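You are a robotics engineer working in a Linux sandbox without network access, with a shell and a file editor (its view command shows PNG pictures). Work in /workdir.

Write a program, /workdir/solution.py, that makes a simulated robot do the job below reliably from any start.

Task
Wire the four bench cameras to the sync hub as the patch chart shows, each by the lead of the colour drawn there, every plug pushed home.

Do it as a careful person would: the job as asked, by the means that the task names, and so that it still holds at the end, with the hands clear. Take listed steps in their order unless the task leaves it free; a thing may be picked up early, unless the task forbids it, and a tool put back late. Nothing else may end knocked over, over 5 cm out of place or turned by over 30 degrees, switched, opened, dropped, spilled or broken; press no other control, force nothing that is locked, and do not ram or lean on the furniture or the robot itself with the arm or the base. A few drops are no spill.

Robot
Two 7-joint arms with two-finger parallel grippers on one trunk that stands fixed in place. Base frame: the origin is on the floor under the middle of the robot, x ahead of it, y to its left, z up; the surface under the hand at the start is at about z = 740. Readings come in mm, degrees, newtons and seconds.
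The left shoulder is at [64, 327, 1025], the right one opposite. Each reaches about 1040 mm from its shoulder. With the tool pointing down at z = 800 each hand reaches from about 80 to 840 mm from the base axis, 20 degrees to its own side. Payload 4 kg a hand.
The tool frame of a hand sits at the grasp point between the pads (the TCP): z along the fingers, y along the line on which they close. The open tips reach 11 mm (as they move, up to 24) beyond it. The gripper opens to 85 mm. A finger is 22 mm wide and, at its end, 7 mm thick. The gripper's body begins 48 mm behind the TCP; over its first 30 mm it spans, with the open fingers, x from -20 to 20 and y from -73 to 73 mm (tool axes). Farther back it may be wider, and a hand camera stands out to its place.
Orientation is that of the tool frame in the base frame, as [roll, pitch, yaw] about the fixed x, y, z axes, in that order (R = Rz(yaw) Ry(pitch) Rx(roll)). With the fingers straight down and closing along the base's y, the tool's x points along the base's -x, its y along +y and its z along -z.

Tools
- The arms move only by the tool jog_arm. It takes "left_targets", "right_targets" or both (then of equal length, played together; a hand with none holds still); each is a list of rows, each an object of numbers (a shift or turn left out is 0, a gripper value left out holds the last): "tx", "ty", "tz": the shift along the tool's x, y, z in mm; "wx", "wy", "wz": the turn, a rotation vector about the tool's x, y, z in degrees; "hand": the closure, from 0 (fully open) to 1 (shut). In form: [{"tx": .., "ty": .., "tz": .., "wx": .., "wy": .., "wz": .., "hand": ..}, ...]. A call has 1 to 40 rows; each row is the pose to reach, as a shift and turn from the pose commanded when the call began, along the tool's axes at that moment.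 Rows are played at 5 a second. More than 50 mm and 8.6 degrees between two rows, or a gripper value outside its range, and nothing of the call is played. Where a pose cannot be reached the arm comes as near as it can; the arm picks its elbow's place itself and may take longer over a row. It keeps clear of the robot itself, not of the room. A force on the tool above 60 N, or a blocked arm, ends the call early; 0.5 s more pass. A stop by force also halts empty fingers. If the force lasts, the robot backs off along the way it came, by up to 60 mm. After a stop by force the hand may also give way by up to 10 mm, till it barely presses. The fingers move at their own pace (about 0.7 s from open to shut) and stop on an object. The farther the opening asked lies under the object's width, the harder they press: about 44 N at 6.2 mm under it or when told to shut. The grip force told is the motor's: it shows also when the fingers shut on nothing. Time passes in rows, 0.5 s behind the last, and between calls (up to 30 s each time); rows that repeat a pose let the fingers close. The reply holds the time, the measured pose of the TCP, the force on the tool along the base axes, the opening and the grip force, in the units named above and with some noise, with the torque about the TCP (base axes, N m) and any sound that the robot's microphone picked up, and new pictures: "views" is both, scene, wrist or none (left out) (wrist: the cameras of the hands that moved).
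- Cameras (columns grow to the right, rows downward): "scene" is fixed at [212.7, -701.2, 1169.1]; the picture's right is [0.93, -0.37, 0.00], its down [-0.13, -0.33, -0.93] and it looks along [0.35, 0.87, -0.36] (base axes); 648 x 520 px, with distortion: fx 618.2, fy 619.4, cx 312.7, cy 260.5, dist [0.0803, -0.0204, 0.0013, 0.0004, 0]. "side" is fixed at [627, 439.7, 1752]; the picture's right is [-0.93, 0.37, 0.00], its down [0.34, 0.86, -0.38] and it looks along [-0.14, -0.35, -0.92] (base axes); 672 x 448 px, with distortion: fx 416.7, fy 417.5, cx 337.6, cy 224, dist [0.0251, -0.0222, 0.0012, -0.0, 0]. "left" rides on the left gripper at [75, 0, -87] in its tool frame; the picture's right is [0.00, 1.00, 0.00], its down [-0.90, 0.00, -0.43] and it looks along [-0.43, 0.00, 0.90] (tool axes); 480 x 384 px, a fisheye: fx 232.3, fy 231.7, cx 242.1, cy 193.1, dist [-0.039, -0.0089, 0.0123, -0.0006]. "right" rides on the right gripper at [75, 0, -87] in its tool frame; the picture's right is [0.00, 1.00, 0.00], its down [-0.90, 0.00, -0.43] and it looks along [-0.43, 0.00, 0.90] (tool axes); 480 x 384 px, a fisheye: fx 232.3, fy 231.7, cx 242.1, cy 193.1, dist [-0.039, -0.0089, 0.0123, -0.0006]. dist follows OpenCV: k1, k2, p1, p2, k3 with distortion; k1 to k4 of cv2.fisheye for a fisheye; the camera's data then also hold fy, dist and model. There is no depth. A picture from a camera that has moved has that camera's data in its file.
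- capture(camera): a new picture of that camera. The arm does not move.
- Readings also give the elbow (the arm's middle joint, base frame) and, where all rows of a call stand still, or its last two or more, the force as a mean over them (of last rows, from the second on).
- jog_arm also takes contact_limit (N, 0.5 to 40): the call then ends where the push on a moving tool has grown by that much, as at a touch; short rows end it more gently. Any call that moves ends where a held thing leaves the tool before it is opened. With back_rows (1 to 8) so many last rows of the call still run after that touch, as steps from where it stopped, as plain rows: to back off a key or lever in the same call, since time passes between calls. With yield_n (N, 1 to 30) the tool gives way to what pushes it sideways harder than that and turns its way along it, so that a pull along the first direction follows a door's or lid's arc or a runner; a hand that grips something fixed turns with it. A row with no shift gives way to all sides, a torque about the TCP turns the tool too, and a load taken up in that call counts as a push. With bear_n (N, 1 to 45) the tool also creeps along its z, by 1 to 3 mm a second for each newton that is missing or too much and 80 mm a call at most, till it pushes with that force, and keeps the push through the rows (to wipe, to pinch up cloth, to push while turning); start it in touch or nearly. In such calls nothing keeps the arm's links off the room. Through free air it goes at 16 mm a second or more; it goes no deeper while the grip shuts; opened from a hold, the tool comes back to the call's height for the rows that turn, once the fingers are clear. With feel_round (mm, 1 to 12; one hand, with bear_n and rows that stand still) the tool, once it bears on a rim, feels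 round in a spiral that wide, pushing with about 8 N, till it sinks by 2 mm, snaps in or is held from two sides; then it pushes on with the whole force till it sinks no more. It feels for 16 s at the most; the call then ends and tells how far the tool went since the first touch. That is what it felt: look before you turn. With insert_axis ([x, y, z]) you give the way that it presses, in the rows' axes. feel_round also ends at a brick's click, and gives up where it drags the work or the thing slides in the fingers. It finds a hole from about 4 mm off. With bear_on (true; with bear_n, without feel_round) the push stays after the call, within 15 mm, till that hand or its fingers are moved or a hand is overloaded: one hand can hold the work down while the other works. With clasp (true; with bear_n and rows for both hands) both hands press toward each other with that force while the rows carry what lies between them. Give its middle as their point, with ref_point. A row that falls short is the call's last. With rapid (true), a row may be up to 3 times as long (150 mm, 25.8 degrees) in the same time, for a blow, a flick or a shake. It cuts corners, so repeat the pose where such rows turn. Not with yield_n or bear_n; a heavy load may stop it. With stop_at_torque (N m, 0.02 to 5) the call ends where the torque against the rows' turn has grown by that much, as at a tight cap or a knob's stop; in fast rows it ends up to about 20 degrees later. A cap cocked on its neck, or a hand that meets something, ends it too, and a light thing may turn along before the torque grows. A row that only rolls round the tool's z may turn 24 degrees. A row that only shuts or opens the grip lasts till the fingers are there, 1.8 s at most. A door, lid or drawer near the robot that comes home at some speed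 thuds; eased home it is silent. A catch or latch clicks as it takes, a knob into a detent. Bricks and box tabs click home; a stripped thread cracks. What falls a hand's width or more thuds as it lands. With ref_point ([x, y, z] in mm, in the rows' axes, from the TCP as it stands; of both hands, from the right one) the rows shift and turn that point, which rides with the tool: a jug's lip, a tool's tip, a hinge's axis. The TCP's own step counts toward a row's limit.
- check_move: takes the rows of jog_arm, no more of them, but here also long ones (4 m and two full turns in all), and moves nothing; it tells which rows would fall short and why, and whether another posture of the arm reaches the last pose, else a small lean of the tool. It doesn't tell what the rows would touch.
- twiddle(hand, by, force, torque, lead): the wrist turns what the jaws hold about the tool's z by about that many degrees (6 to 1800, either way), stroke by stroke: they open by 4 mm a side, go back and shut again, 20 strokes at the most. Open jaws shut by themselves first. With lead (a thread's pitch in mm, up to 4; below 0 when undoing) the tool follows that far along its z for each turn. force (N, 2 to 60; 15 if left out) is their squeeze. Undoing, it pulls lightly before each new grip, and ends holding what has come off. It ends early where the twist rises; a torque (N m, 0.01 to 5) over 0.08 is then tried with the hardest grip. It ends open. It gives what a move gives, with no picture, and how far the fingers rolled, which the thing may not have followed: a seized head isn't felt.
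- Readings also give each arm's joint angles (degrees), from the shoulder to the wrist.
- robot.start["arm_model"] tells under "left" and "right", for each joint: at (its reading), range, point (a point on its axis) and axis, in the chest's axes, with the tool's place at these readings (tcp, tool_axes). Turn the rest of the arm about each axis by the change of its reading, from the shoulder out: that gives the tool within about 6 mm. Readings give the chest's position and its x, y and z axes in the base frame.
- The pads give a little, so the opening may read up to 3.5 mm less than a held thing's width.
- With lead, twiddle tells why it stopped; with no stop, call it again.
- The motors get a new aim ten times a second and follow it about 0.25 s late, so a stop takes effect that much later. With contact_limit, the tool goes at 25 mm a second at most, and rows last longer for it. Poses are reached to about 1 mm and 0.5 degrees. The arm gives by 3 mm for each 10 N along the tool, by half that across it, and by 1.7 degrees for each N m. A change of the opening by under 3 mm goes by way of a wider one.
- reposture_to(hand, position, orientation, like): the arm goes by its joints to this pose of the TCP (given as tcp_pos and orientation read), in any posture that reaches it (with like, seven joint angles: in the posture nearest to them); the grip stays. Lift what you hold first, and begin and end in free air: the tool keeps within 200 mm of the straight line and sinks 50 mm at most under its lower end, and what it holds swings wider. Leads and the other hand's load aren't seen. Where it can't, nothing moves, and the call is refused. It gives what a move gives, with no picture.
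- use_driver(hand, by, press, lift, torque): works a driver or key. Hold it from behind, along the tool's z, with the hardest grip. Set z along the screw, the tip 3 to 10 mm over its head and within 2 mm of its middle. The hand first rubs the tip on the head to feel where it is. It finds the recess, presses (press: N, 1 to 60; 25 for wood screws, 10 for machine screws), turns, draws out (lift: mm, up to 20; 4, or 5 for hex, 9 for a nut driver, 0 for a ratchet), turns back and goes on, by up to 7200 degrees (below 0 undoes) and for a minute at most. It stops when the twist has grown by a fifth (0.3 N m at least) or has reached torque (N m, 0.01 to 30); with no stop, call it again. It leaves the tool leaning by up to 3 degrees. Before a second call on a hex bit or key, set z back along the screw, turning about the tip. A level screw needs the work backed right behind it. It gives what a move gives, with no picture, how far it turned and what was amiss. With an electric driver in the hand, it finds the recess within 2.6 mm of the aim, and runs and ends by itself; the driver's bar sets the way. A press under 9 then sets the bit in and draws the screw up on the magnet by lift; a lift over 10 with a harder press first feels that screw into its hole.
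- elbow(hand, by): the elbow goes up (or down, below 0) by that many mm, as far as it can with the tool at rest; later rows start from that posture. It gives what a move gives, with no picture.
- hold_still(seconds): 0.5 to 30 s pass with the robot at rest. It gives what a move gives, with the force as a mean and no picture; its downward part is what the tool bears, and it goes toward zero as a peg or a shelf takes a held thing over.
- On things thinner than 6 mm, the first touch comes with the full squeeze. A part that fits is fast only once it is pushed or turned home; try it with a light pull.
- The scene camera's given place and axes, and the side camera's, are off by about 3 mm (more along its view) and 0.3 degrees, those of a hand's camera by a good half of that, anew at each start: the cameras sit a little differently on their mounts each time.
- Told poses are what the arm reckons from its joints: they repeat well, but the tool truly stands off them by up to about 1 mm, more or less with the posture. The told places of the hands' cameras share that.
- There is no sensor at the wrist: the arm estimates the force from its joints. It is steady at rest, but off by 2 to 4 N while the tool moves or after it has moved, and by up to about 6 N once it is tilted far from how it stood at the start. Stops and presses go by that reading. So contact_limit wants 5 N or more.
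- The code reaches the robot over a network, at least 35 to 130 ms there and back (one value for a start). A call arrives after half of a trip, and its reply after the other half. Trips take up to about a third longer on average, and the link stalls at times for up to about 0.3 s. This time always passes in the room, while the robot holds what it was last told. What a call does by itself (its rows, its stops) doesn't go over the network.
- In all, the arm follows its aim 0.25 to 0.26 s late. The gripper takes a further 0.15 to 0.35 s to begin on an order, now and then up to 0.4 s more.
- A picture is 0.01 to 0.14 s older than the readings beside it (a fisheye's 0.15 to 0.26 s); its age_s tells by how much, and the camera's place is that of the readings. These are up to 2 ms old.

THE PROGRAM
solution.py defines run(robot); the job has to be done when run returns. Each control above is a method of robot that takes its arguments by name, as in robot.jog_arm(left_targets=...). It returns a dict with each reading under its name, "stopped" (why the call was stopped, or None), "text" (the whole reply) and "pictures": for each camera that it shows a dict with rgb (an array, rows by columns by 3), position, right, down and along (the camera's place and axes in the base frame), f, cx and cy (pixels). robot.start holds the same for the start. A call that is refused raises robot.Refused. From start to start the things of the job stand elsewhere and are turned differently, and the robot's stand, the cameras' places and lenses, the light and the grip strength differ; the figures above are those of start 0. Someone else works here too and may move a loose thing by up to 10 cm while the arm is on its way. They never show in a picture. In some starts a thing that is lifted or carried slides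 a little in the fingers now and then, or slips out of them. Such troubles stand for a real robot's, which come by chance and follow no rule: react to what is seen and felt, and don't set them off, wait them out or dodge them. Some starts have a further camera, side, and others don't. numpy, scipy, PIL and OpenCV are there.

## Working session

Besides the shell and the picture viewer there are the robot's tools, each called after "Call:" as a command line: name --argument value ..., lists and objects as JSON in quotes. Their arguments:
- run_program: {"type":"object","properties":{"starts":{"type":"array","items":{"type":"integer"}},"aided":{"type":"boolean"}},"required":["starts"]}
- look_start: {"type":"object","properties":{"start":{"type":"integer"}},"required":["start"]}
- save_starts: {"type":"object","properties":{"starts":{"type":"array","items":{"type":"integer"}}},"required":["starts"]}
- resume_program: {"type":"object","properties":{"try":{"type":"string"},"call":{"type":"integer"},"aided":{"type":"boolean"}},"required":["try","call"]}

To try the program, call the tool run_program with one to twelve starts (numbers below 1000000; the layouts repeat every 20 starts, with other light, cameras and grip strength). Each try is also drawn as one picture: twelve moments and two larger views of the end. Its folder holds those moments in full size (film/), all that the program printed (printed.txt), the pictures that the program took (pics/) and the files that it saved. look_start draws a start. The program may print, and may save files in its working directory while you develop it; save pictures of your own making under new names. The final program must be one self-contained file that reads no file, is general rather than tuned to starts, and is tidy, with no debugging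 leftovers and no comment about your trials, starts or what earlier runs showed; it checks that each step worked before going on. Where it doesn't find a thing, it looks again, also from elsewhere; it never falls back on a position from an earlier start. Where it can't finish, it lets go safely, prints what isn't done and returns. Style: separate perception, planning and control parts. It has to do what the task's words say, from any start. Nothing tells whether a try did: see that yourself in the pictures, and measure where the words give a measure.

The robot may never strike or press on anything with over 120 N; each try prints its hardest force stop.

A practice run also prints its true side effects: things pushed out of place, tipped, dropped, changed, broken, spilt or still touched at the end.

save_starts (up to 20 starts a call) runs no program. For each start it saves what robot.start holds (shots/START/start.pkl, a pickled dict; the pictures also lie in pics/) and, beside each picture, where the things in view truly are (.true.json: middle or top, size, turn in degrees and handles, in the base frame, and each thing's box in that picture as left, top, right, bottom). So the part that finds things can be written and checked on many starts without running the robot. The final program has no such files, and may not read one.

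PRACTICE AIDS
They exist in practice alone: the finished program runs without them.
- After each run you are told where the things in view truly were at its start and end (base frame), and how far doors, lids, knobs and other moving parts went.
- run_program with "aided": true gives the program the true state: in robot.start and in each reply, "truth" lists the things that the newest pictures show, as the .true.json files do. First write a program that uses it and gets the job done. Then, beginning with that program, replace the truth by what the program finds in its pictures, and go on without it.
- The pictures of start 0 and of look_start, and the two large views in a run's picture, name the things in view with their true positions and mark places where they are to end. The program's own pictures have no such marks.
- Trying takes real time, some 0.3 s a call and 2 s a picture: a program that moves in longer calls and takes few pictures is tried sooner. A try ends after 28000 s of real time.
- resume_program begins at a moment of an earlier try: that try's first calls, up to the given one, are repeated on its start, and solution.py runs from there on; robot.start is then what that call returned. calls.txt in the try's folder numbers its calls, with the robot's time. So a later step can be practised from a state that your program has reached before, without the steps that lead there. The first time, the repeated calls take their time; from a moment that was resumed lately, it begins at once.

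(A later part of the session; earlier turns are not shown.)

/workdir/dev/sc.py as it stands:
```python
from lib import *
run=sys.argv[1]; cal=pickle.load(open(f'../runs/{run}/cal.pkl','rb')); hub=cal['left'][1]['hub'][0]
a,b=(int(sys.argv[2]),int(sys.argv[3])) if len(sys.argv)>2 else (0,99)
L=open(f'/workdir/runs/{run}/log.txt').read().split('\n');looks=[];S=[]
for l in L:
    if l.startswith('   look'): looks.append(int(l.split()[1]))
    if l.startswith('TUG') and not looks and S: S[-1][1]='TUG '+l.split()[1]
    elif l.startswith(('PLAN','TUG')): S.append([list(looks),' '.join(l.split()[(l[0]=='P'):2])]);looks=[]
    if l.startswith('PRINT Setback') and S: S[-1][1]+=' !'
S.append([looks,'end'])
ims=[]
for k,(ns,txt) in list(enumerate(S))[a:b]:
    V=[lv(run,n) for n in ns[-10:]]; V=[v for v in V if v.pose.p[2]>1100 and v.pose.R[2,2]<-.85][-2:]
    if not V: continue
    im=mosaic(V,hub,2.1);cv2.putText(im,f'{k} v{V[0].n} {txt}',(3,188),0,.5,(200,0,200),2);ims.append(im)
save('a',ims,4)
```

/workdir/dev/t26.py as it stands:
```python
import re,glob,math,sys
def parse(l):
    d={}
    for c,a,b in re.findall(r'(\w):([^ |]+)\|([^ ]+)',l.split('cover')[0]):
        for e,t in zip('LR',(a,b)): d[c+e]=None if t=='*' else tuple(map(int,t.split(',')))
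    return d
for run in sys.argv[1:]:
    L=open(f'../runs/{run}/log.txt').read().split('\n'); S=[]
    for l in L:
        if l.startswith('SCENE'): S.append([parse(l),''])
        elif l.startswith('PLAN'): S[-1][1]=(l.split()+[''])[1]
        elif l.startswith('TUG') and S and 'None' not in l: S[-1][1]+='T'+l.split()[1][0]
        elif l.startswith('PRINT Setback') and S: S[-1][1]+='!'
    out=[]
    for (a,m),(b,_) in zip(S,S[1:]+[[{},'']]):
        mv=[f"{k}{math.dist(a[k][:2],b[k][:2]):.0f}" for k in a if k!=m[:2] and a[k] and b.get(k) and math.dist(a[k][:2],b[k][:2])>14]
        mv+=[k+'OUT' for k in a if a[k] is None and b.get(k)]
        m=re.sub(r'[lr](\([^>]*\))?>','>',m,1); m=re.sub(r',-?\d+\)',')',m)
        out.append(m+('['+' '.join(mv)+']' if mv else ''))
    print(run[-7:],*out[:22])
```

```bash
cd /workdir/dev && sed -i "s/'>',m,1)/'>',m,count=1)/" t26.py; for r in ../runs/016_*; do echo -n "${r: -2} "; awk '/^UPPER/{gsub(/\x27/,""); printf "%s%s%s ", substr($3,1,1), substr($4,1,1), $5 $6 $7 $8} /^PLAN/{exit}' $r/log.txt; done; echo; python3 t26.py $(cd ../runs; ls -d 016_*) | cut -c6-400; python3 sc.py 016_start75 0 24
```

```text
61 yr[] yb[b,y] rb[r,b] 62 yb[] 64 yg[y,g] 66 yb[b] rb[b,r] 68 69 rb[r,b] 72 yb[b,b] rb[r,b] 73 yb[b,b] 74 yg[y] 75 yb[] 77 rb[r,b] 78 yg[] yb[b,y] 
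61 rR>(-110,-320) yR>(-110,-96) bL>4 bR>D yR>3[rL17] rL>(-150,32)! rL>(-150,32) rR>5 rL>B yL>(-110,96) gR>(-110,0)[gL16] gL>2[gR42] gR>C yL>A
62 bL>4 yR>3[bR15] rL>(-110,64) rR>5 rL>B bR>D gR>(-190,-64)[gL30] gL>2 gR>C yL>A
64 bL>4! bL>4[bR17] gR>(-190,96)[yL23] yR>3 yL>A[gR193] rL>(-150,0)Tg![gR198] gR>(-110,-64) gL>2 gR>C rL>(-110,-320) bR>D rL>(-190,0)[rR55] rR>5[rL36] rL>B
66 bL>(-230,-32)Tr! rL>(-70,0) bL>4[bR43] yR>3 bR>D rR>5 rL>B gR>(-230,0)[gL35] gL>2[gR35] gR>C yL>A
68 yR>3 bL>4 gR>(-150,-96) gL>2 gR>C![bR119] gR>C! gR>C! gR>CTg[bR94] gR>C yL>A bR>(-70,-256) rL>(-110,0)[rR37] rR>5 rL>B! rL>B! rL>B bR>D
69 bR>(-190,-192)[rR18] bL>4[bR22] yR>3! yR>3 rL>(-110,0) rR>5 rL>B! rL>B! rL>BTr rL>B bR>D[yL28] gR>(-110,0) gL>2 gR>C yL>A
72 bR>(-150,-224)[rR30] yR>3 rL>(-150,0) rR>5[rL24] yL>A[rL105] rL>B bL>4 bR>D gR>(-190,-64) gL>2 gR>C
73 yR>3[bL31] bL>4! bL>4 rL>(-70,64) rR>5 rL>B bR>D gR>(-110,-128) gL>2 gR>C yL>A
74 bL>4 yR>3 gR>(-110,-64)! gR>(-110,-64)! gR>(-110,-64)Tg gR>(-110,-64) gL>2 gR>C yL>A rL>(-70,96) rR>5 rL>B bR>D
75 bL>4 yR>3 rL>(-70,96)[rR19] rR>5 rL>B bR>D gR>(-230,-32)[gL52] gL>2[gR24] gR>C yL>A! yL>A! yL>ATyTyTyTyTyTyTyTyTyTyTyTyTyTyTy[yROUT] yL>A[yR19] yR>3
77 bR>(-110,-224) bL>4 yR>3 rL>(-110,64) rR>5 rL>B bR>D gL>(-110,352) gR>(-230,-32)[gL56] gL>2[gR22] gR>C yL>A
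78 yR>(-190,-32)[bR50] bL>4[bR24] bR>D[yR96] yR>3 gR>(-150,0) gL>2[gR23] gR>C[yL27] yL>A rL>(-190,64)[rR28 bROUT] rR>5 rL>B![bR33] rL>B![bR24] rL>BTr[bR70] bR>D[rL17] rL>B
```

View /workdir/view/a.png

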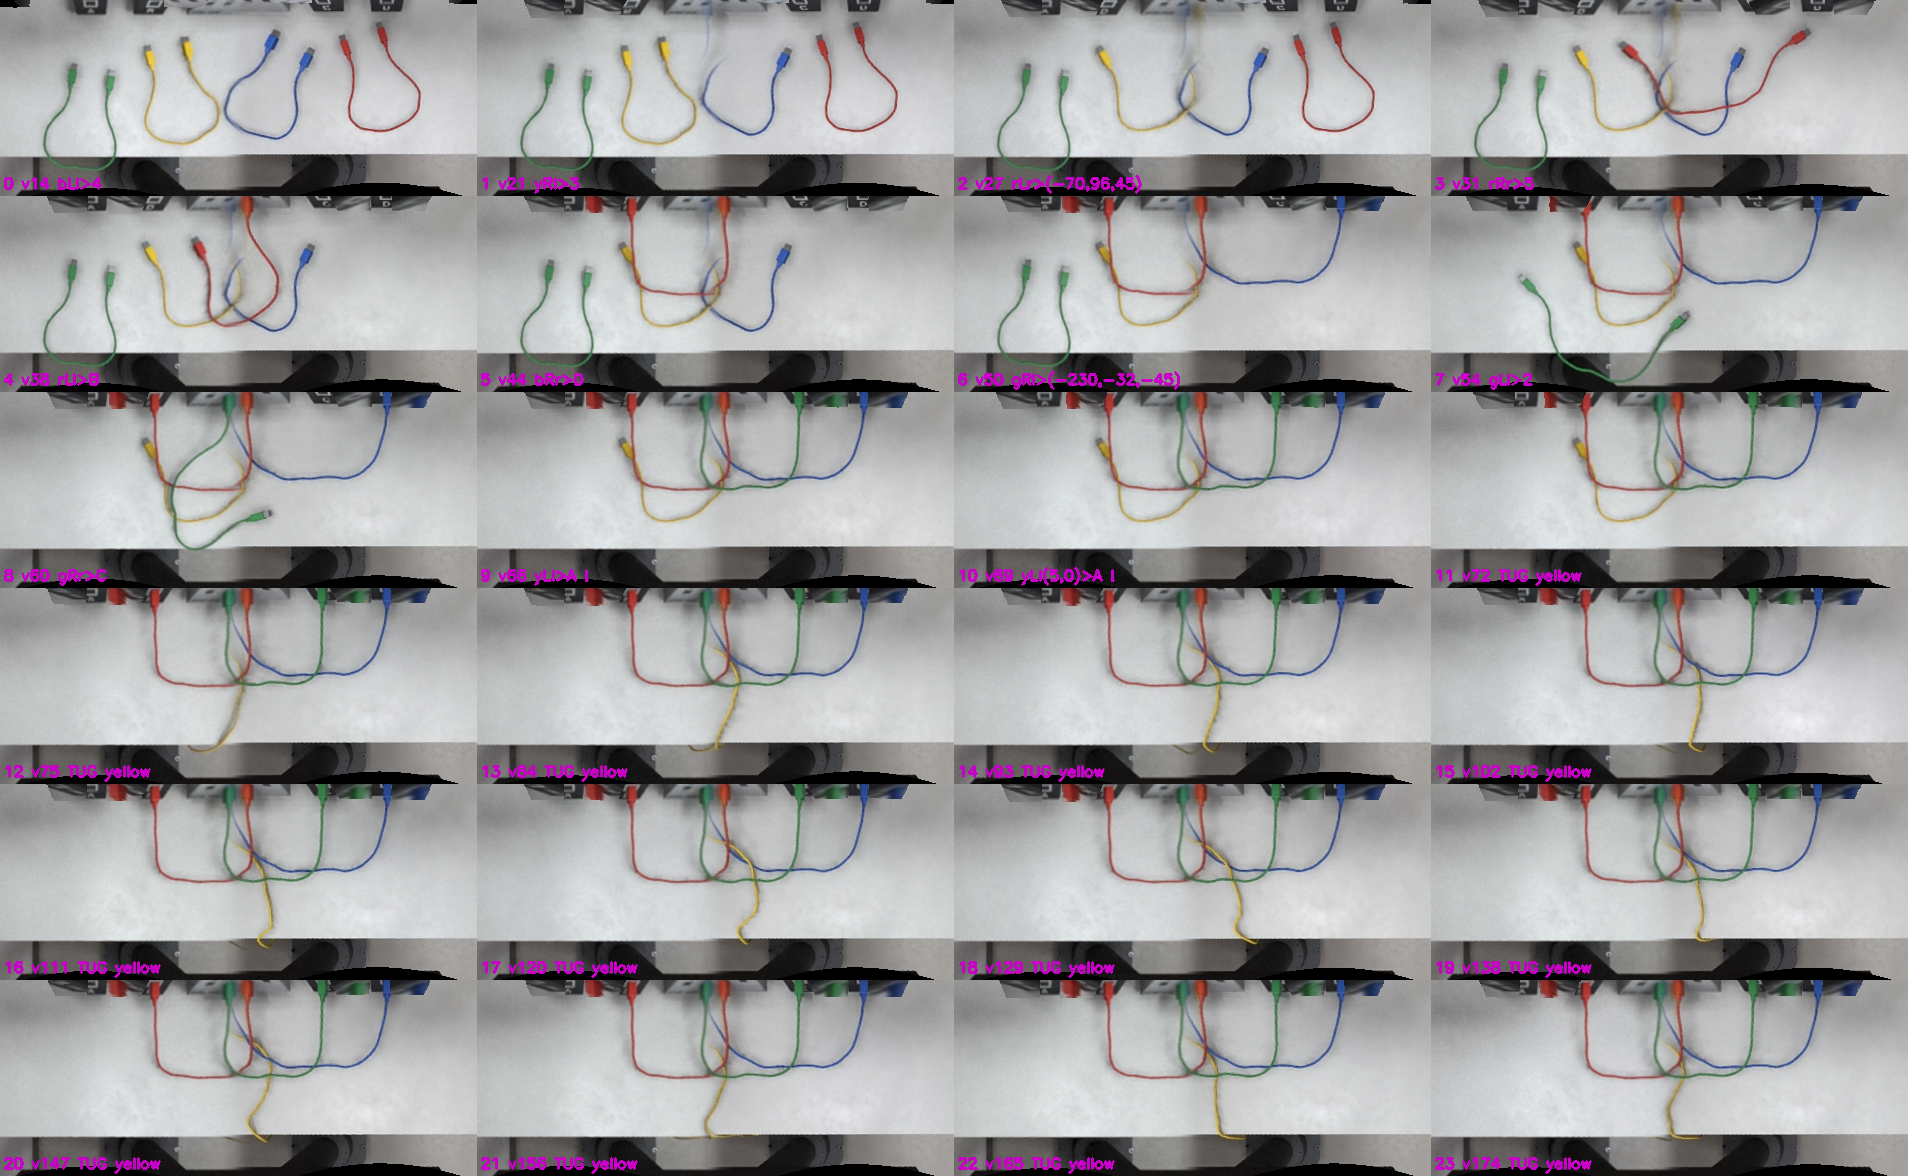

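```bash
cd /workdir && wc -l parts/*.py && cat parts/80_job.py
```

```text
  120 parts/10_geometry.py
  156 parts/20_view.py
  175 parts/30_fixtures.py
  110 parts/40_calib.py
  253 parts/50_leads.py
   92 parts/60_plan.py
   92 parts/63_pair.py
  282 parts/65_order.py
   80 parts/67_tug.py
  121 parts/70_arm.py
  206 parts/75_hand.py
  343 parts/80_job.py
 2030 total


# ======================================================================================
# Control: the job
# ======================================================================================


class Station:
    """Both hands at the bench; one works while the other waits high up on its own side."""

    def __init__(self, robot):
        self.hands = {side: Hand(robot, side) for side in SIDES}
        self.hub = None

    def vantage(self, hand, back, out, up, tilt=0.0, yaw=0.0):
        """The tool pose that puts a hand's camera so far before, beside and above the hub's ports."""
        return tool_for_camera(self.hub.world([-back, out * hand.sign, up]), self.hub.yaw + yaw * hand.sign, tilt)

    def waiting_pose(self, hand):
        return self.vantage(hand, 200, 300, 330)

    def park(self, *hands):
        for hand in hands:
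            if hand.pose.gap(self.waiting_pose(hand))[0] > 5:
                hand.move(self.waiting_pose(hand), rest=2)
                hand.unwind()

    def use(self, side):
        self.park(*(hand for hand in self.hands.values() if hand.side != side))
        return self.hands[side]

    def look(self, side, *vantage, opening=None):
        hand = self.use(side)
        return hand.look_from(self.vantage(hand, *vantage), opening)

    def leave(self):
        """Lay down whatever is still held, and take both hands clear."""
        if self.hub:
            bench = BenchMap(self.hub)
            for hand in self.hands.values():
                hand.let_go((-110, bench.cell(hand.pose).imag, 0))
            self.park(*self.hands.values())

    def heard(self, sound):
        return sum(hand.heard[sound] for hand in self.hands.values())


class Survey:
    """Finds the hub, the cameras and the chart's wiring, looking from more places if it must."""

    def __init__(self, station):
        self.station = station

    @staticmethod
    def _look_until(what, rounds, find):
        views = []
        for new_views in rounds:
            views += new_views
            for some in (new_views, views):
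                found = find(some)
                if found:
                    return found
        raise Stuck(f"{what} could not be made out")

    def find_hub(self):
        def find(views):
            score, hub = hub_pattern().search(views, Pose.level([640, 0, SOCKET_Z]), 220, 360,
                                              (-12, -6, 0, 6, 12))[0]
            return score > 0.5 and hub

        hands = sorted(self.station.hands.values(), key=lambda hand: hand.sign * hand.pose.p[1])
        rounds = ([hand.look_from(tool_for_camera([x, y * hand.sign, z], 0, tilt), FULL_OPENING) for hand in hands]
                  for x, y, z, tilt in ((350, 170, 1080, 28), (420, 140, 1020, 25), (330, 260, 1020, 25)))
        return self._look_until("the hub", rounds, find)

    def _sides(self):
        """The sides, beginning with the one whose hand can make room for the other."""
        return sorted(SIDES, key=lambda side: SIDES[side] * self.station.hub.p[1])

    def find_cameras(self):
        def find(views):
            found = camera_pattern().search(views, self.station.hub, 30, 420, (0,), count=len(LETTERS))
            if len(found) < len(LETTERS) or found[-1][0] < 0.4:
                return None
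            poses = [Pose.level(pose.p, self.station.hub.yaw) for _, pose in found]
            cameras, worst = assign_letters(views, poses, camera_pattern)
            return worst > 0.3 and cameras

        rounds = ([self.station.look(side, *vantage) for side in self._sides() for vantage in vantages]
                  for vantages in ([(190, 230, 190, 20)], [(170, 310, 140, 15), (170, 170, 140, 15)]))
        return self._look_until("the cameras", rounds, find)

    def read_wiring(self):
        def find(views):
            around = Pose.level(self.station.hub.world([220, 0, CHART_Z - SOCKET_Z]), self.station.hub.yaw)
            score, chart = chart_pattern().search(views, around, 100, 200, np.arange(-24, 25, 8))[0]
            return score > 0.55 and read_chart(views, chart)

        rounds = ([self.station.look(side, *vantage)]
                  for vantage in ((130, 130, 330, 58, -5), (110, 60, 300, 62), (170, 150, 320, 55, -10))
                  for side in self._sides()[::-1])
        return self._look_until("the chart", rounds, find)

    def calibrate(self, side, cameras):
        """Let a hand look closely at the hub and at the cameras on its side."""
        station, hand = self.station, self.station.hands[side]
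        outs = {letter: hand.sign * station.hub.local(pose.p)[1] for letter, pose in cameras.items()}
        own = {letter: cameras[letter] for letter in sorted(cameras, key=outs.get, reverse=True) if outs[letter] > 0}
        for back, up in ((165, 105), (150, 125)):
            vantages = [(back, outs[letter], up, 15) for letter in own]
            vantages += [(back, 15, up, 15), (back - 25, -15, up + 45, 8, 25)]
            hand.calibration.views += [station.look(side, *vantage) for vantage in vantages]
            if hand.calibration.fit({"hub": station.hub, **own}) < 0.3 and set(own) <= set(hand.calibration.fixtures):
                return
        raise Stuck(f"the sockets could not be made out with the {side} hand")

    def run(self):
        """Returns the wiring, as {letter: (colour, port)}."""
        for hand in self.station.hands.values():
            hand.unwind()
        self.station.hub = self.find_hub()
        self.station.use(self._sides()[1])
        cameras = self.find_cameras()
        wiring = self.read_wiring()
        for side in self._sides()[::-1]:
            self.calibrate(side, cameras)
        self.station.hub = self.station.hands["left"].calibration.fixtures["hub"]
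        return wiring


@dataclass
class Find:
    """What the pictures show of a lead: which of its sockets it is in, its loose plugs, its cells."""

    seated: dict
    loose: list
    cells: np.ndarray

    @property
    def whole(self):
        return len(self.seated) + len(self.loose) == 2 and len(self.cells) > 0


class Job:
    """Looks at the bench, plans, makes the plan's first move, and so on till all plugs are home."""

    MOST_MOVES = 60
    VANTAGES = ((200, 300, 330), (190, 90, 230), (240, 380, 230), (290, 200, 260))

    def __init__(self, station, wiring):
        self.station, self.hands = station, station.hands
        self.bench = BenchMap(station.hub)
        self.sockets, self.known = {}, {}
        for letter, (colour, port) in wiring.items():
            for name in (letter, str(port)):
                sides = [side for side, hand in self.hands.items() if hand.socket(name)]
                self.known[name] = (self.bench.place(self.hands[sides[0]].socket(name)), sides)
            self.sockets[colour] = tuple(sorted((letter, str(port)), key=lambda name: -self._socket_y(name)))
        reaches = {side: hand.reach for side, hand in self.hands.items()}
        self.planner, self.tug_planner = Planner(reaches, self.bench, self.known), TugPlanner(reaches, self.bench)
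        self.views, self.finds = [], {}
        self.pairs, self.lifted = {}, None
        self.home = set()
        self.failed_picks = Counter()
        self.pops = 0  # how often a plug had been heard to come out before the last inspection

    def undone(self):
        return [f"the {colour} lead to {'camera' if name in LETTERS else 'port'} {name}"
                for colour, names in self.sockets.items() for name in names if name not in self.home]

    def _socket_y(self, name):
        return self.known[name][0][1]

    def _find(self, colour):
        sockets = {name: self.hands[self.known[name][1][0]].socket(name) for name in self.sockets[colour]}
        seated = {name: pose for name, pose in sockets.items() if shows_plug(self.views, colour, pose)}
        found = distinct_plugs([plug for view in self.views if len(seated) < 2
                                for plug in find_plugs(view, colour, self.bench, seated.values())])
        return Find(seated, [pose for _, pose in found[:2 - len(seated)]],
                    lead_cells(self.views, colour, self.bench, seated.values()))

    def _look_at_bench(self):
        """Find the leads, looking from more places while a plug doesn't show."""
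        self.views, self.finds = [], {}
        self.station.park(*self.hands.values())
        for vantage in self.VANTAGES:
            self.views += [self.station.look(side, *vantage) for side in SIDES]
            for colour in self.sockets:
                if colour not in self.finds or not self.finds[colour].whole:
                    self.finds[colour] = self._find(colour)
            if all(find.whole for find in self.finds.values()):
                break
        self.home &= {name for find in self.finds.values() for name in find.seated}

    def _lead(self, colour):
        find, names = self.finds[colour], self.sockets[colour]
        leftward = sum(pose.R[:, 1] for pose in find.loose) + self.bench.frame.R[:, 1]
        loose = sorted(find.loose, key=lambda pose: pose.p @ leftward)
        places = [self.known[name][0] if name in find.seated else self.bench.place(loose.pop()) for name in names]
        return Lead(colour, names, tuple(places), tuple(name in find.seated for name in names))

    def _cover(self, leads):
        """How each lead covers the others' loose plugs."""
        cover = np.zeros((len(leads), 2, len(leads)))
        for index, end, other in np.ndindex(cover.shape):
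            if other != index and not leads[index].seated[end]:
                plug = self.bench.plug_at(leads[index].places[end])
                view = min(self.views, key=lambda v: np.linalg.norm(v.pose.p - plug.p))
                cover[index, end, other] = plug_cover(view, leads[other].colour, plug)
        return cover

    def _pair(self, first, second):
        """How two leads lie on one another: as seen where that is plain, else as their plugs have passed."""
        colours, places, seated = (first.colour, second.colour), first.places + second.places, first.seated + second.seated
        ys, contact = tuple(place[1] for place in places), close_to(*(self.finds[c].cells for c in colours), 10)
        if not len(contact):
            pair = replace(Pair.seen(ys, seated, [places.index(min(places)) // 2]), upper=None)
        elif colours not in self.pairs or (Pair(ys).gap > 0 and not any(seated)):
            y = contact.imag.mean()
            view = self.station.look("left" if y > 0 else "right", 250, abs(y), 200)
            pair = Pair.seen(ys, seated, upper_leads(view, colours, self.bench))
        else:
            plugs = list(itertools.product(colours, (LEFT, RIGHT)))
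            pair = self.pairs[colours].now(ys, seated, plugs.index(self.lifted) if self.lifted in plugs else None)
        self.pairs[colours] = pair
        return pair

    def _obstacles(self):
        return Obstacles(self.bench, map(self._socket_y, LETTERS),
                         [self._socket_y(name) for find in self.finds.values() for name in find.seated])

    def _hemmed_in(self, lead, end):
        """Whether a plug lies under the cable that hangs from its other end, or leaves a hand no room."""
        plug, obstacles = self.bench.plug_at(lead.places[end]), self._obstacles()
        if lead.seated[1 - end]:
            hanging = trace_cable(self.finds[lead.colour].cells, lead.places[1 - end])[:int(130 / TRACE_STEP)]
            if len(close_to(hanging, along_plugs(lead.places[end], -BODY_LENGTH / 2), 18)):
                return True
        return not any(Grip(tilt).with_room(plug, obstacles, hand.reach, self.bench)
                       for tilt in (15, 5) for hand in self.hands.values())

    def _tug(self, colour, place=None):
        """Draw a plug at a place, or one that doesn't show, into the open; returns whether that was tried."""
        find = self.finds[colour]
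        if not len(find.cells):
            return False
        course = trace_cable(find.cells, place) if place else []
        if len(course) * TRACE_STEP < 80:
            ends = [end for end in map(self.bench.place, (*find.seated.values(), *find.loose)) if end != place]
            course = trace_cable(find.cells, ends[0] if ends else rear_place(find.cells))[::-1]
        others = np.concatenate([other.cells for other in self.finds.values() if other is not find])
        anchors = [self.bench.cell(pose) for pose in find.seated.values()]
        tug = self.tug_planner.plan(colour, find.cells, course, others, anchors, self._obstacles())
        if tug:
            self.failed_picks[colour, LEFT] = self.failed_picks[colour, RIGHT] = 0
            hand = self.station.use(tug.side)
            try:
                hand.tug(tug)
            except Setback as setback:
                print(f"Setback: {setback}.")
                hand.withdraw()
        return bool(tug)

    def _make(self, move, lead, other_courses):
        hand, plug = self.station.use(move.side), (move.colour, move.end)
        self.failed_picks[plug] += 1
        try:
            hand.pick(lead.colour, self.bench.plug_at(lead.places[move.end]), move.grip,
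                      self.finds[lead.colour].seated.values(), self._obstacles())
            self.failed_picks[plug], self.lifted = 0, plug
            self.planner.note_moved(move)
            if move.socket:
                hand.plug_in(hand.socket(move.socket))
                self.home.add(move.socket)
            else:
                hand.put_down(move.spot)
        except Setback as setback:
            print(f"Setback: {setback}.")
            self.planner.note_setback(move)
            hand.let_go(self.planner.refuge(move, lead, other_courses))

    def _advance(self):
        """Free a plug that doesn't show or can't be taken, or else make the best move."""
        if any(self._tug(colour) for colour, find in self.finds.items() if not find.whole):
            return
        colours = [colour for colour, find in self.finds.items() if find.whole]
        leads = [self._lead(colour) for colour in colours]
        courses = np.array([spread_over(self.finds[colour].cells, COURSE_POINTS) for colour in colours])
        pairs = {(i, k): self._pair(leads[i], leads[k]) for i, k in itertools.combinations(range(len(leads)), 2)}
        self.lifted = None
        moves = self.planner.plan(leads, courses, self._cover(leads), pairs) if leads else ()
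        planned = {(move.colour, move.end) for move in moves if move.socket}
        for lead, end in itertools.product(leads, (LEFT, RIGHT)):
            plug = lead.colour, end
            if lead.seated[end]:
                continue
            hindered = plug not in planned or self.failed_picks[plug] > 1 or self._hemmed_in(lead, end)
            if hindered and self._tug(lead.colour, lead.places[end]):
                return
        if not moves:
            raise Stuck("no plug that is still loose is in sight and in reach")
        index = colours.index(moves[0].colour)
        self._make(moves[0], leads[index], np.delete(courses, index, axis=0))

    def _inspect(self):
        """Look closely at every plug in its socket, and push home any that isn't."""
        self.home.clear()
        doubted, self.pops = self.station.heard("pop") > self.pops, self.station.heard("pop")
        for side, hand in self.hands.items():
            for colour, name in ((colour, name) for colour, names in self.sockets.items() for name in names):
                out = hand.sign * self._socket_y(name)
                if out > 0:
                    try:
                        hand.see_home(colour, hand.socket(name),
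                                      self.station.look(side, 150, out, 165, 15, opening=2 * Hand.RELEASE), doubted)
                        self.home.add(name)
                    except Setback as setback:
                        print(f"Setback: {setback}.")
                        hand.withdraw()

    def run(self):
        for _ in range(self.MOST_MOVES):
            self._look_at_bench()
            if any(len(find.seated) < 2 for find in self.finds.values()):
                self._advance()
                continue
            self._inspect()
            if not self.undone():
                return
        raise Stuck("too many moves have failed")


def run(robot):
    station, job = Station(robot), None
    try:
        job = Job(station, Survey(station).run())
        job.run()
    except (Stuck, robot.Refused) as reason:
        print(f"Giving up: {reason}.")
    finally:
        station.leave()
    undone = job.undone() if job else ["all four leads"]
    print("Not done: " + ", ".join(undone) + "." if undone else "All four cameras are wired as the chart shows.")
```

```bash
cd /workdir && cat parts/75_hand.py
```

```text
# ======================================================================================
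# Control: handling a plug
# ======================================================================================


class Hand(Arm):
    """Takes a plug from the table, and pushes it into a socket or lays it down."""

    LIFT = 65.0  # carries a plug over the plugs and cables that are in their sockets
    SLIP = 2.5  # a plug that has slid more than this in the fingers is taken anew
    RELEASE = 19.5  # an opening that keeps the fingers off the neighbouring plugs
    WIDE = 34.0  # an opening in which a plug that its cable turns doesn't jam
    NARROW = 18.5  # an opening that lets no other cable in beside the plug
    SQUEEZE = 7.0  # the opening asked for to hold a plug with the full force
    AIMS = [(0, 0), (0, 2.5), (0, -2.5), (2.5, 0), (-2.5, 0), (0, 5), (0, -5)]

    def __init__(self, robot, side):
        super().__init__(robot, side)
        self.colour = None
        self.held = None  # the held plug's pose in the tool frame
        self.advance = None  # where the picture showed its front when it was taken

    @property
    def bench(self):
        return BenchMap(self.calibration.fixtures["hub"])

    def socket(self, name):
        """A socket's pose as this arm reckons it: a camera's by its letter, a port's by number."""
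        fixtures = self.calibration.fixtures
        return fixtures.get(name) if name in LETTERS else fixtures["hub"].shifted(y=-port_offset(int(name)))

    def pick(self, colour, plug, grip, seated, obstacles):
        for attempt in range(3):
            plug, view = self._sight(colour, plug, grip, seated)
            grip = grip.with_room(plug, obstacles, self.reach, self.bench)
            if not grip:
                raise Setback(f"there is no room for the hand at the {colour} plug")
            across = leads_across(view, colour, plug, 5)
            if len(across) < 2:
                break
            if np.ptp(across) > 20 or attempt == 2:
                raise Setback(f"the {colour} plug lies under another lead")
            plug = self._draw_out(plug, grip, across)
        crowded = len(leads_across(view, colour, plug, 17)) > 2 and not grip.askew
        self._take(colour, plug, grip.on(plug), self.NARROW if crowded else grip.opening)
        self.advance = plug_advance(self.look(), colour, self.pose @ self.held)
        if self.advance is None:
            self.held = None
            raise Setback(f"the {colour} plug doesn't show between the fingers")
        room = min(0.0, -35 - self.bench.place(plug)[0])
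        self._carry(self.pose.moved(self.LIFT * UP + room * self.bench.frame.R[:, 0]), step=18)

    def _sight(self, colour, plug, grip, seated):
        """Stop over a plug; returns where it lies now, and the picture."""
        for _ in range(2):
            self.go(grip.on(plug).moved(HOVER * UP), opening=grip.opening, rest=2)
            view = self.look()
            found = [pose for _, pose in find_plugs(view, colour, self.bench, seated)]
            nearest = min(found, key=lambda pose: sum(pose.gap(plug)), default=None)
            distance, angle = nearest.gap(plug) if nearest else (np.inf, np.inf)
            if distance > 35 or angle > 25:
                raise Setback(f"the {colour} plug isn't where it was")
            plug = nearest
            if distance < 8 and angle < 8:
                break
        return plug, view

    def _draw_out(self, plug, grip, across):
        """Slide a plug from under a lead that lies across it, held by the end that is free."""
        if across.mean() > -BODY_LENGTH / 2:
            hold, way = np.clip(across.min() - 3, -18, 0), across.min() - NOSE_LENGTH - 20
        else:
            hold, way = np.clip(across.max() + 31, 0, 20), across.max() + BODY_LENGTH + 30
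        self._close_at(grip.on(plug.shifted(x=hold)), self.NARROW)
        start = self.pose
        self.move(start.moved(2 * UP + way * plug.R[:, 0]), step=5, contact_limit=8)
        plug = plug.moved((self.pose.p - start.p) * [1, 1, 0])
        self.withdraw()
        return plug

    def tug(self, tug):
        """Take a cable, draw it along just above the other leads, and lay it down."""
        self.go(tug.start.moved(HOVER * UP), opening=tug.OPENING, rest=2)
        offset = cable_offset(self.look(), tug.colour, Pose.level([*tug.start.p[:2], TABLE_Z + 5], tug.start.yaw))
        if offset is None:
            raise Setback(f"the {tug.colour} cable isn't where it was")
        self._close_at(tug.start.shifted(y=offset), tug.OPENING, 0.0)
        if not 0.8 < self.opening < 3 * CABLE_RADIUS:
            raise Setback(f"the fingers shut at {self.opening} mm, not on the {tug.colour} cable")
        self.move(tug.start.toward(tug.goal, 0.2).moved(15 * UP), tug.goal.moved(15 * UP), tug.goal.moved(5 * UP),
                  step=5, spin=5, contact_limit=8)
        self.withdraw()

    def _close_at(self, tool, opening, squeeze=SQUEEZE):
        """Lower the open fingers to a pose and shut them; a cable may keep them a little higher."""
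        self.go(tool.moved(22 * UP), opening=opening, rest=2 * (abs(opening - self.opening) > 2))
        self.settle(tool.moved(22 * UP), 1.5)
        self.move(tool, step=8, contact_limit=10)
        above = self.pose.p[2] - tool.p[2]
        if above > 5.5:
            raise Setback(f"something is in the way of the {self.side} hand's fingers")
        self.settle(tool.moved(max(above, 0) * UP), 1.2)
        self.grip(squeeze)

    def _take(self, colour, plug, tool, opening):
        """Close on a plug's sides and note how it sits in the hand."""
        self._close_at(tool, opening)
        if abs(self.opening - BODY_WIDTH) > 0.9:
            raise Setback(f"the fingers shut at {self.opening} mm, not on the {colour} plug's sides")
        between = Pose.level([*self.pose.p[:2], plug.p[2]], self.pose.yaw)
        middle = between.local(plug.world([-BODY_LENGTH / 2, 0, 0]))[0]
        self.colour, self.held = colour, self.pose.inverse() @ between.shifted(x=middle + BODY_LENGTH / 2)

    def _carry(self, *path, step=25, **options):
        try:
            self.go(*path, step=step, **options)
        finally:
            if self.opening < BODY_HEIGHT - 3:
                self.held = None
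        if self.held is None:
            raise Setback(f"the {self.colour} plug slipped out of the fingers")

    def put_down(self, place):
        tool = self.bench.plug_at(place) @ self.held.inverse()
        self._carry(tool.moved(self.LIFT * UP), tool.moved(15 * UP))
        self.move(tool, step=5, contact_limit=8)
        self.withdraw(self.WIDE)

    def let_go(self, place):
        """Lay down what the hand still holds, and take it clear."""
        try:
            if self.held:
                self.put_down(place)
        except Setback as setback:
            print(f"Setback: {setback}.")
        self.withdraw()

    def withdraw(self, opening=RELEASE):
        """Open the fingers and rise clear of the leads."""
        if self.shut:
            self.grip(max(opening, self.opening + 4.5))
        self.held = None
        if self.pose.p[2] < SOCKET_Z + 70:
            back = -unit(self.pose.R[:, 1] @ turn("z", 90))
            self.move(self.pose.moved(25 * UP + 4 * back), self.pose.moved(70 * UP + 30 * back), step=18, rest=2)

    def plug_in(self, socket):
        """Put the held plug into a socket, let go of it and see that it is home."""
        ahead, home = socket.R[:, 0], socket @ self.held.inverse()
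        self._carry(home.moved(17 * UP - 80 * ahead), home.moved(6 * UP - 34 * ahead), rest=2)
        self._check_grip()
        if not any(self._enter(socket.shifted(y=y, z=z)) for y, z in self.AIMS):
            raise Setback(f"the {self.colour} plug doesn't go into its socket")
        self.withdraw()
        self.see_home(self.colour, socket, self.look())

    def _sits_as_taken(self):
        advance = plug_advance(self.look(), self.colour, self.pose @ self.held)
        return advance is not None and abs(advance - self.advance) <= self.SLIP

    def _check_grip(self):
        if not self._sits_as_taken():
            raise Setback(f"the {self.colour} plug has slid in the fingers")

    def _depth(self, socket):
        return socket.local((self.pose @ self.held).p)[0]

    def _enter(self, aim):
        """Try the nose at one aim; push on if it goes in, else draw back."""
        ahead, home = aim.R[:, 0], aim @ self.held.inverse()
        before = home.moved(-(NOSE_LENGTH + 4) * ahead)
        self._carry(before, step=10)
        self.settle(before)
        start = self.pose
        snaps = self.heard["snap"]
        self.move(home.moved(-2 * ahead), step=3, contact_limit=14)
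        if self._depth(aim) > 4 - NOSE_LENGTH:
            guided = self.pose.p - start.p
            self._push(aim, guided - ahead * (guided @ ahead))
            if self.heard["snap"] > snaps or (self._depth(aim) > -3 and self._sits_as_taken()):
                return True
        self._carry(before.moved(-2 * ahead), step=5)
        self._check_grip()
        return False

    def _push(self, socket, sideways=0.0):
        beyond = (14 - self._depth(socket)) * socket.R[:, 0]
        self.move(self.pose.moved(beyond + sideways), step=2.5, contact_limit=20)

    def see_home(self, colour, socket, view, doubted=False):
        """Take hold of a plug again and push it if it is in doubt or shows a gap to its socket."""
        for most_gap in (-np.inf if doubted else 1.7, 2.6, 3.2):
            advance = plug_advance(view, colour, socket.shifted(x=-4))
            if advance is not None and 4 - advance < most_gap:
                return
            if advance is None or most_gap > 3:
                raise Setback(f"the {colour} plug isn't home")
            plug = socket.shifted(x=advance - 4)
            self.go(Grip().on(plug).moved(70 * UP), opening=self.RELEASE + 2)
            self._take(colour, plug, Grip().on(plug), self.RELEASE + 2)
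            self._push(socket)
            self.withdraw()
            view = self.look()
```

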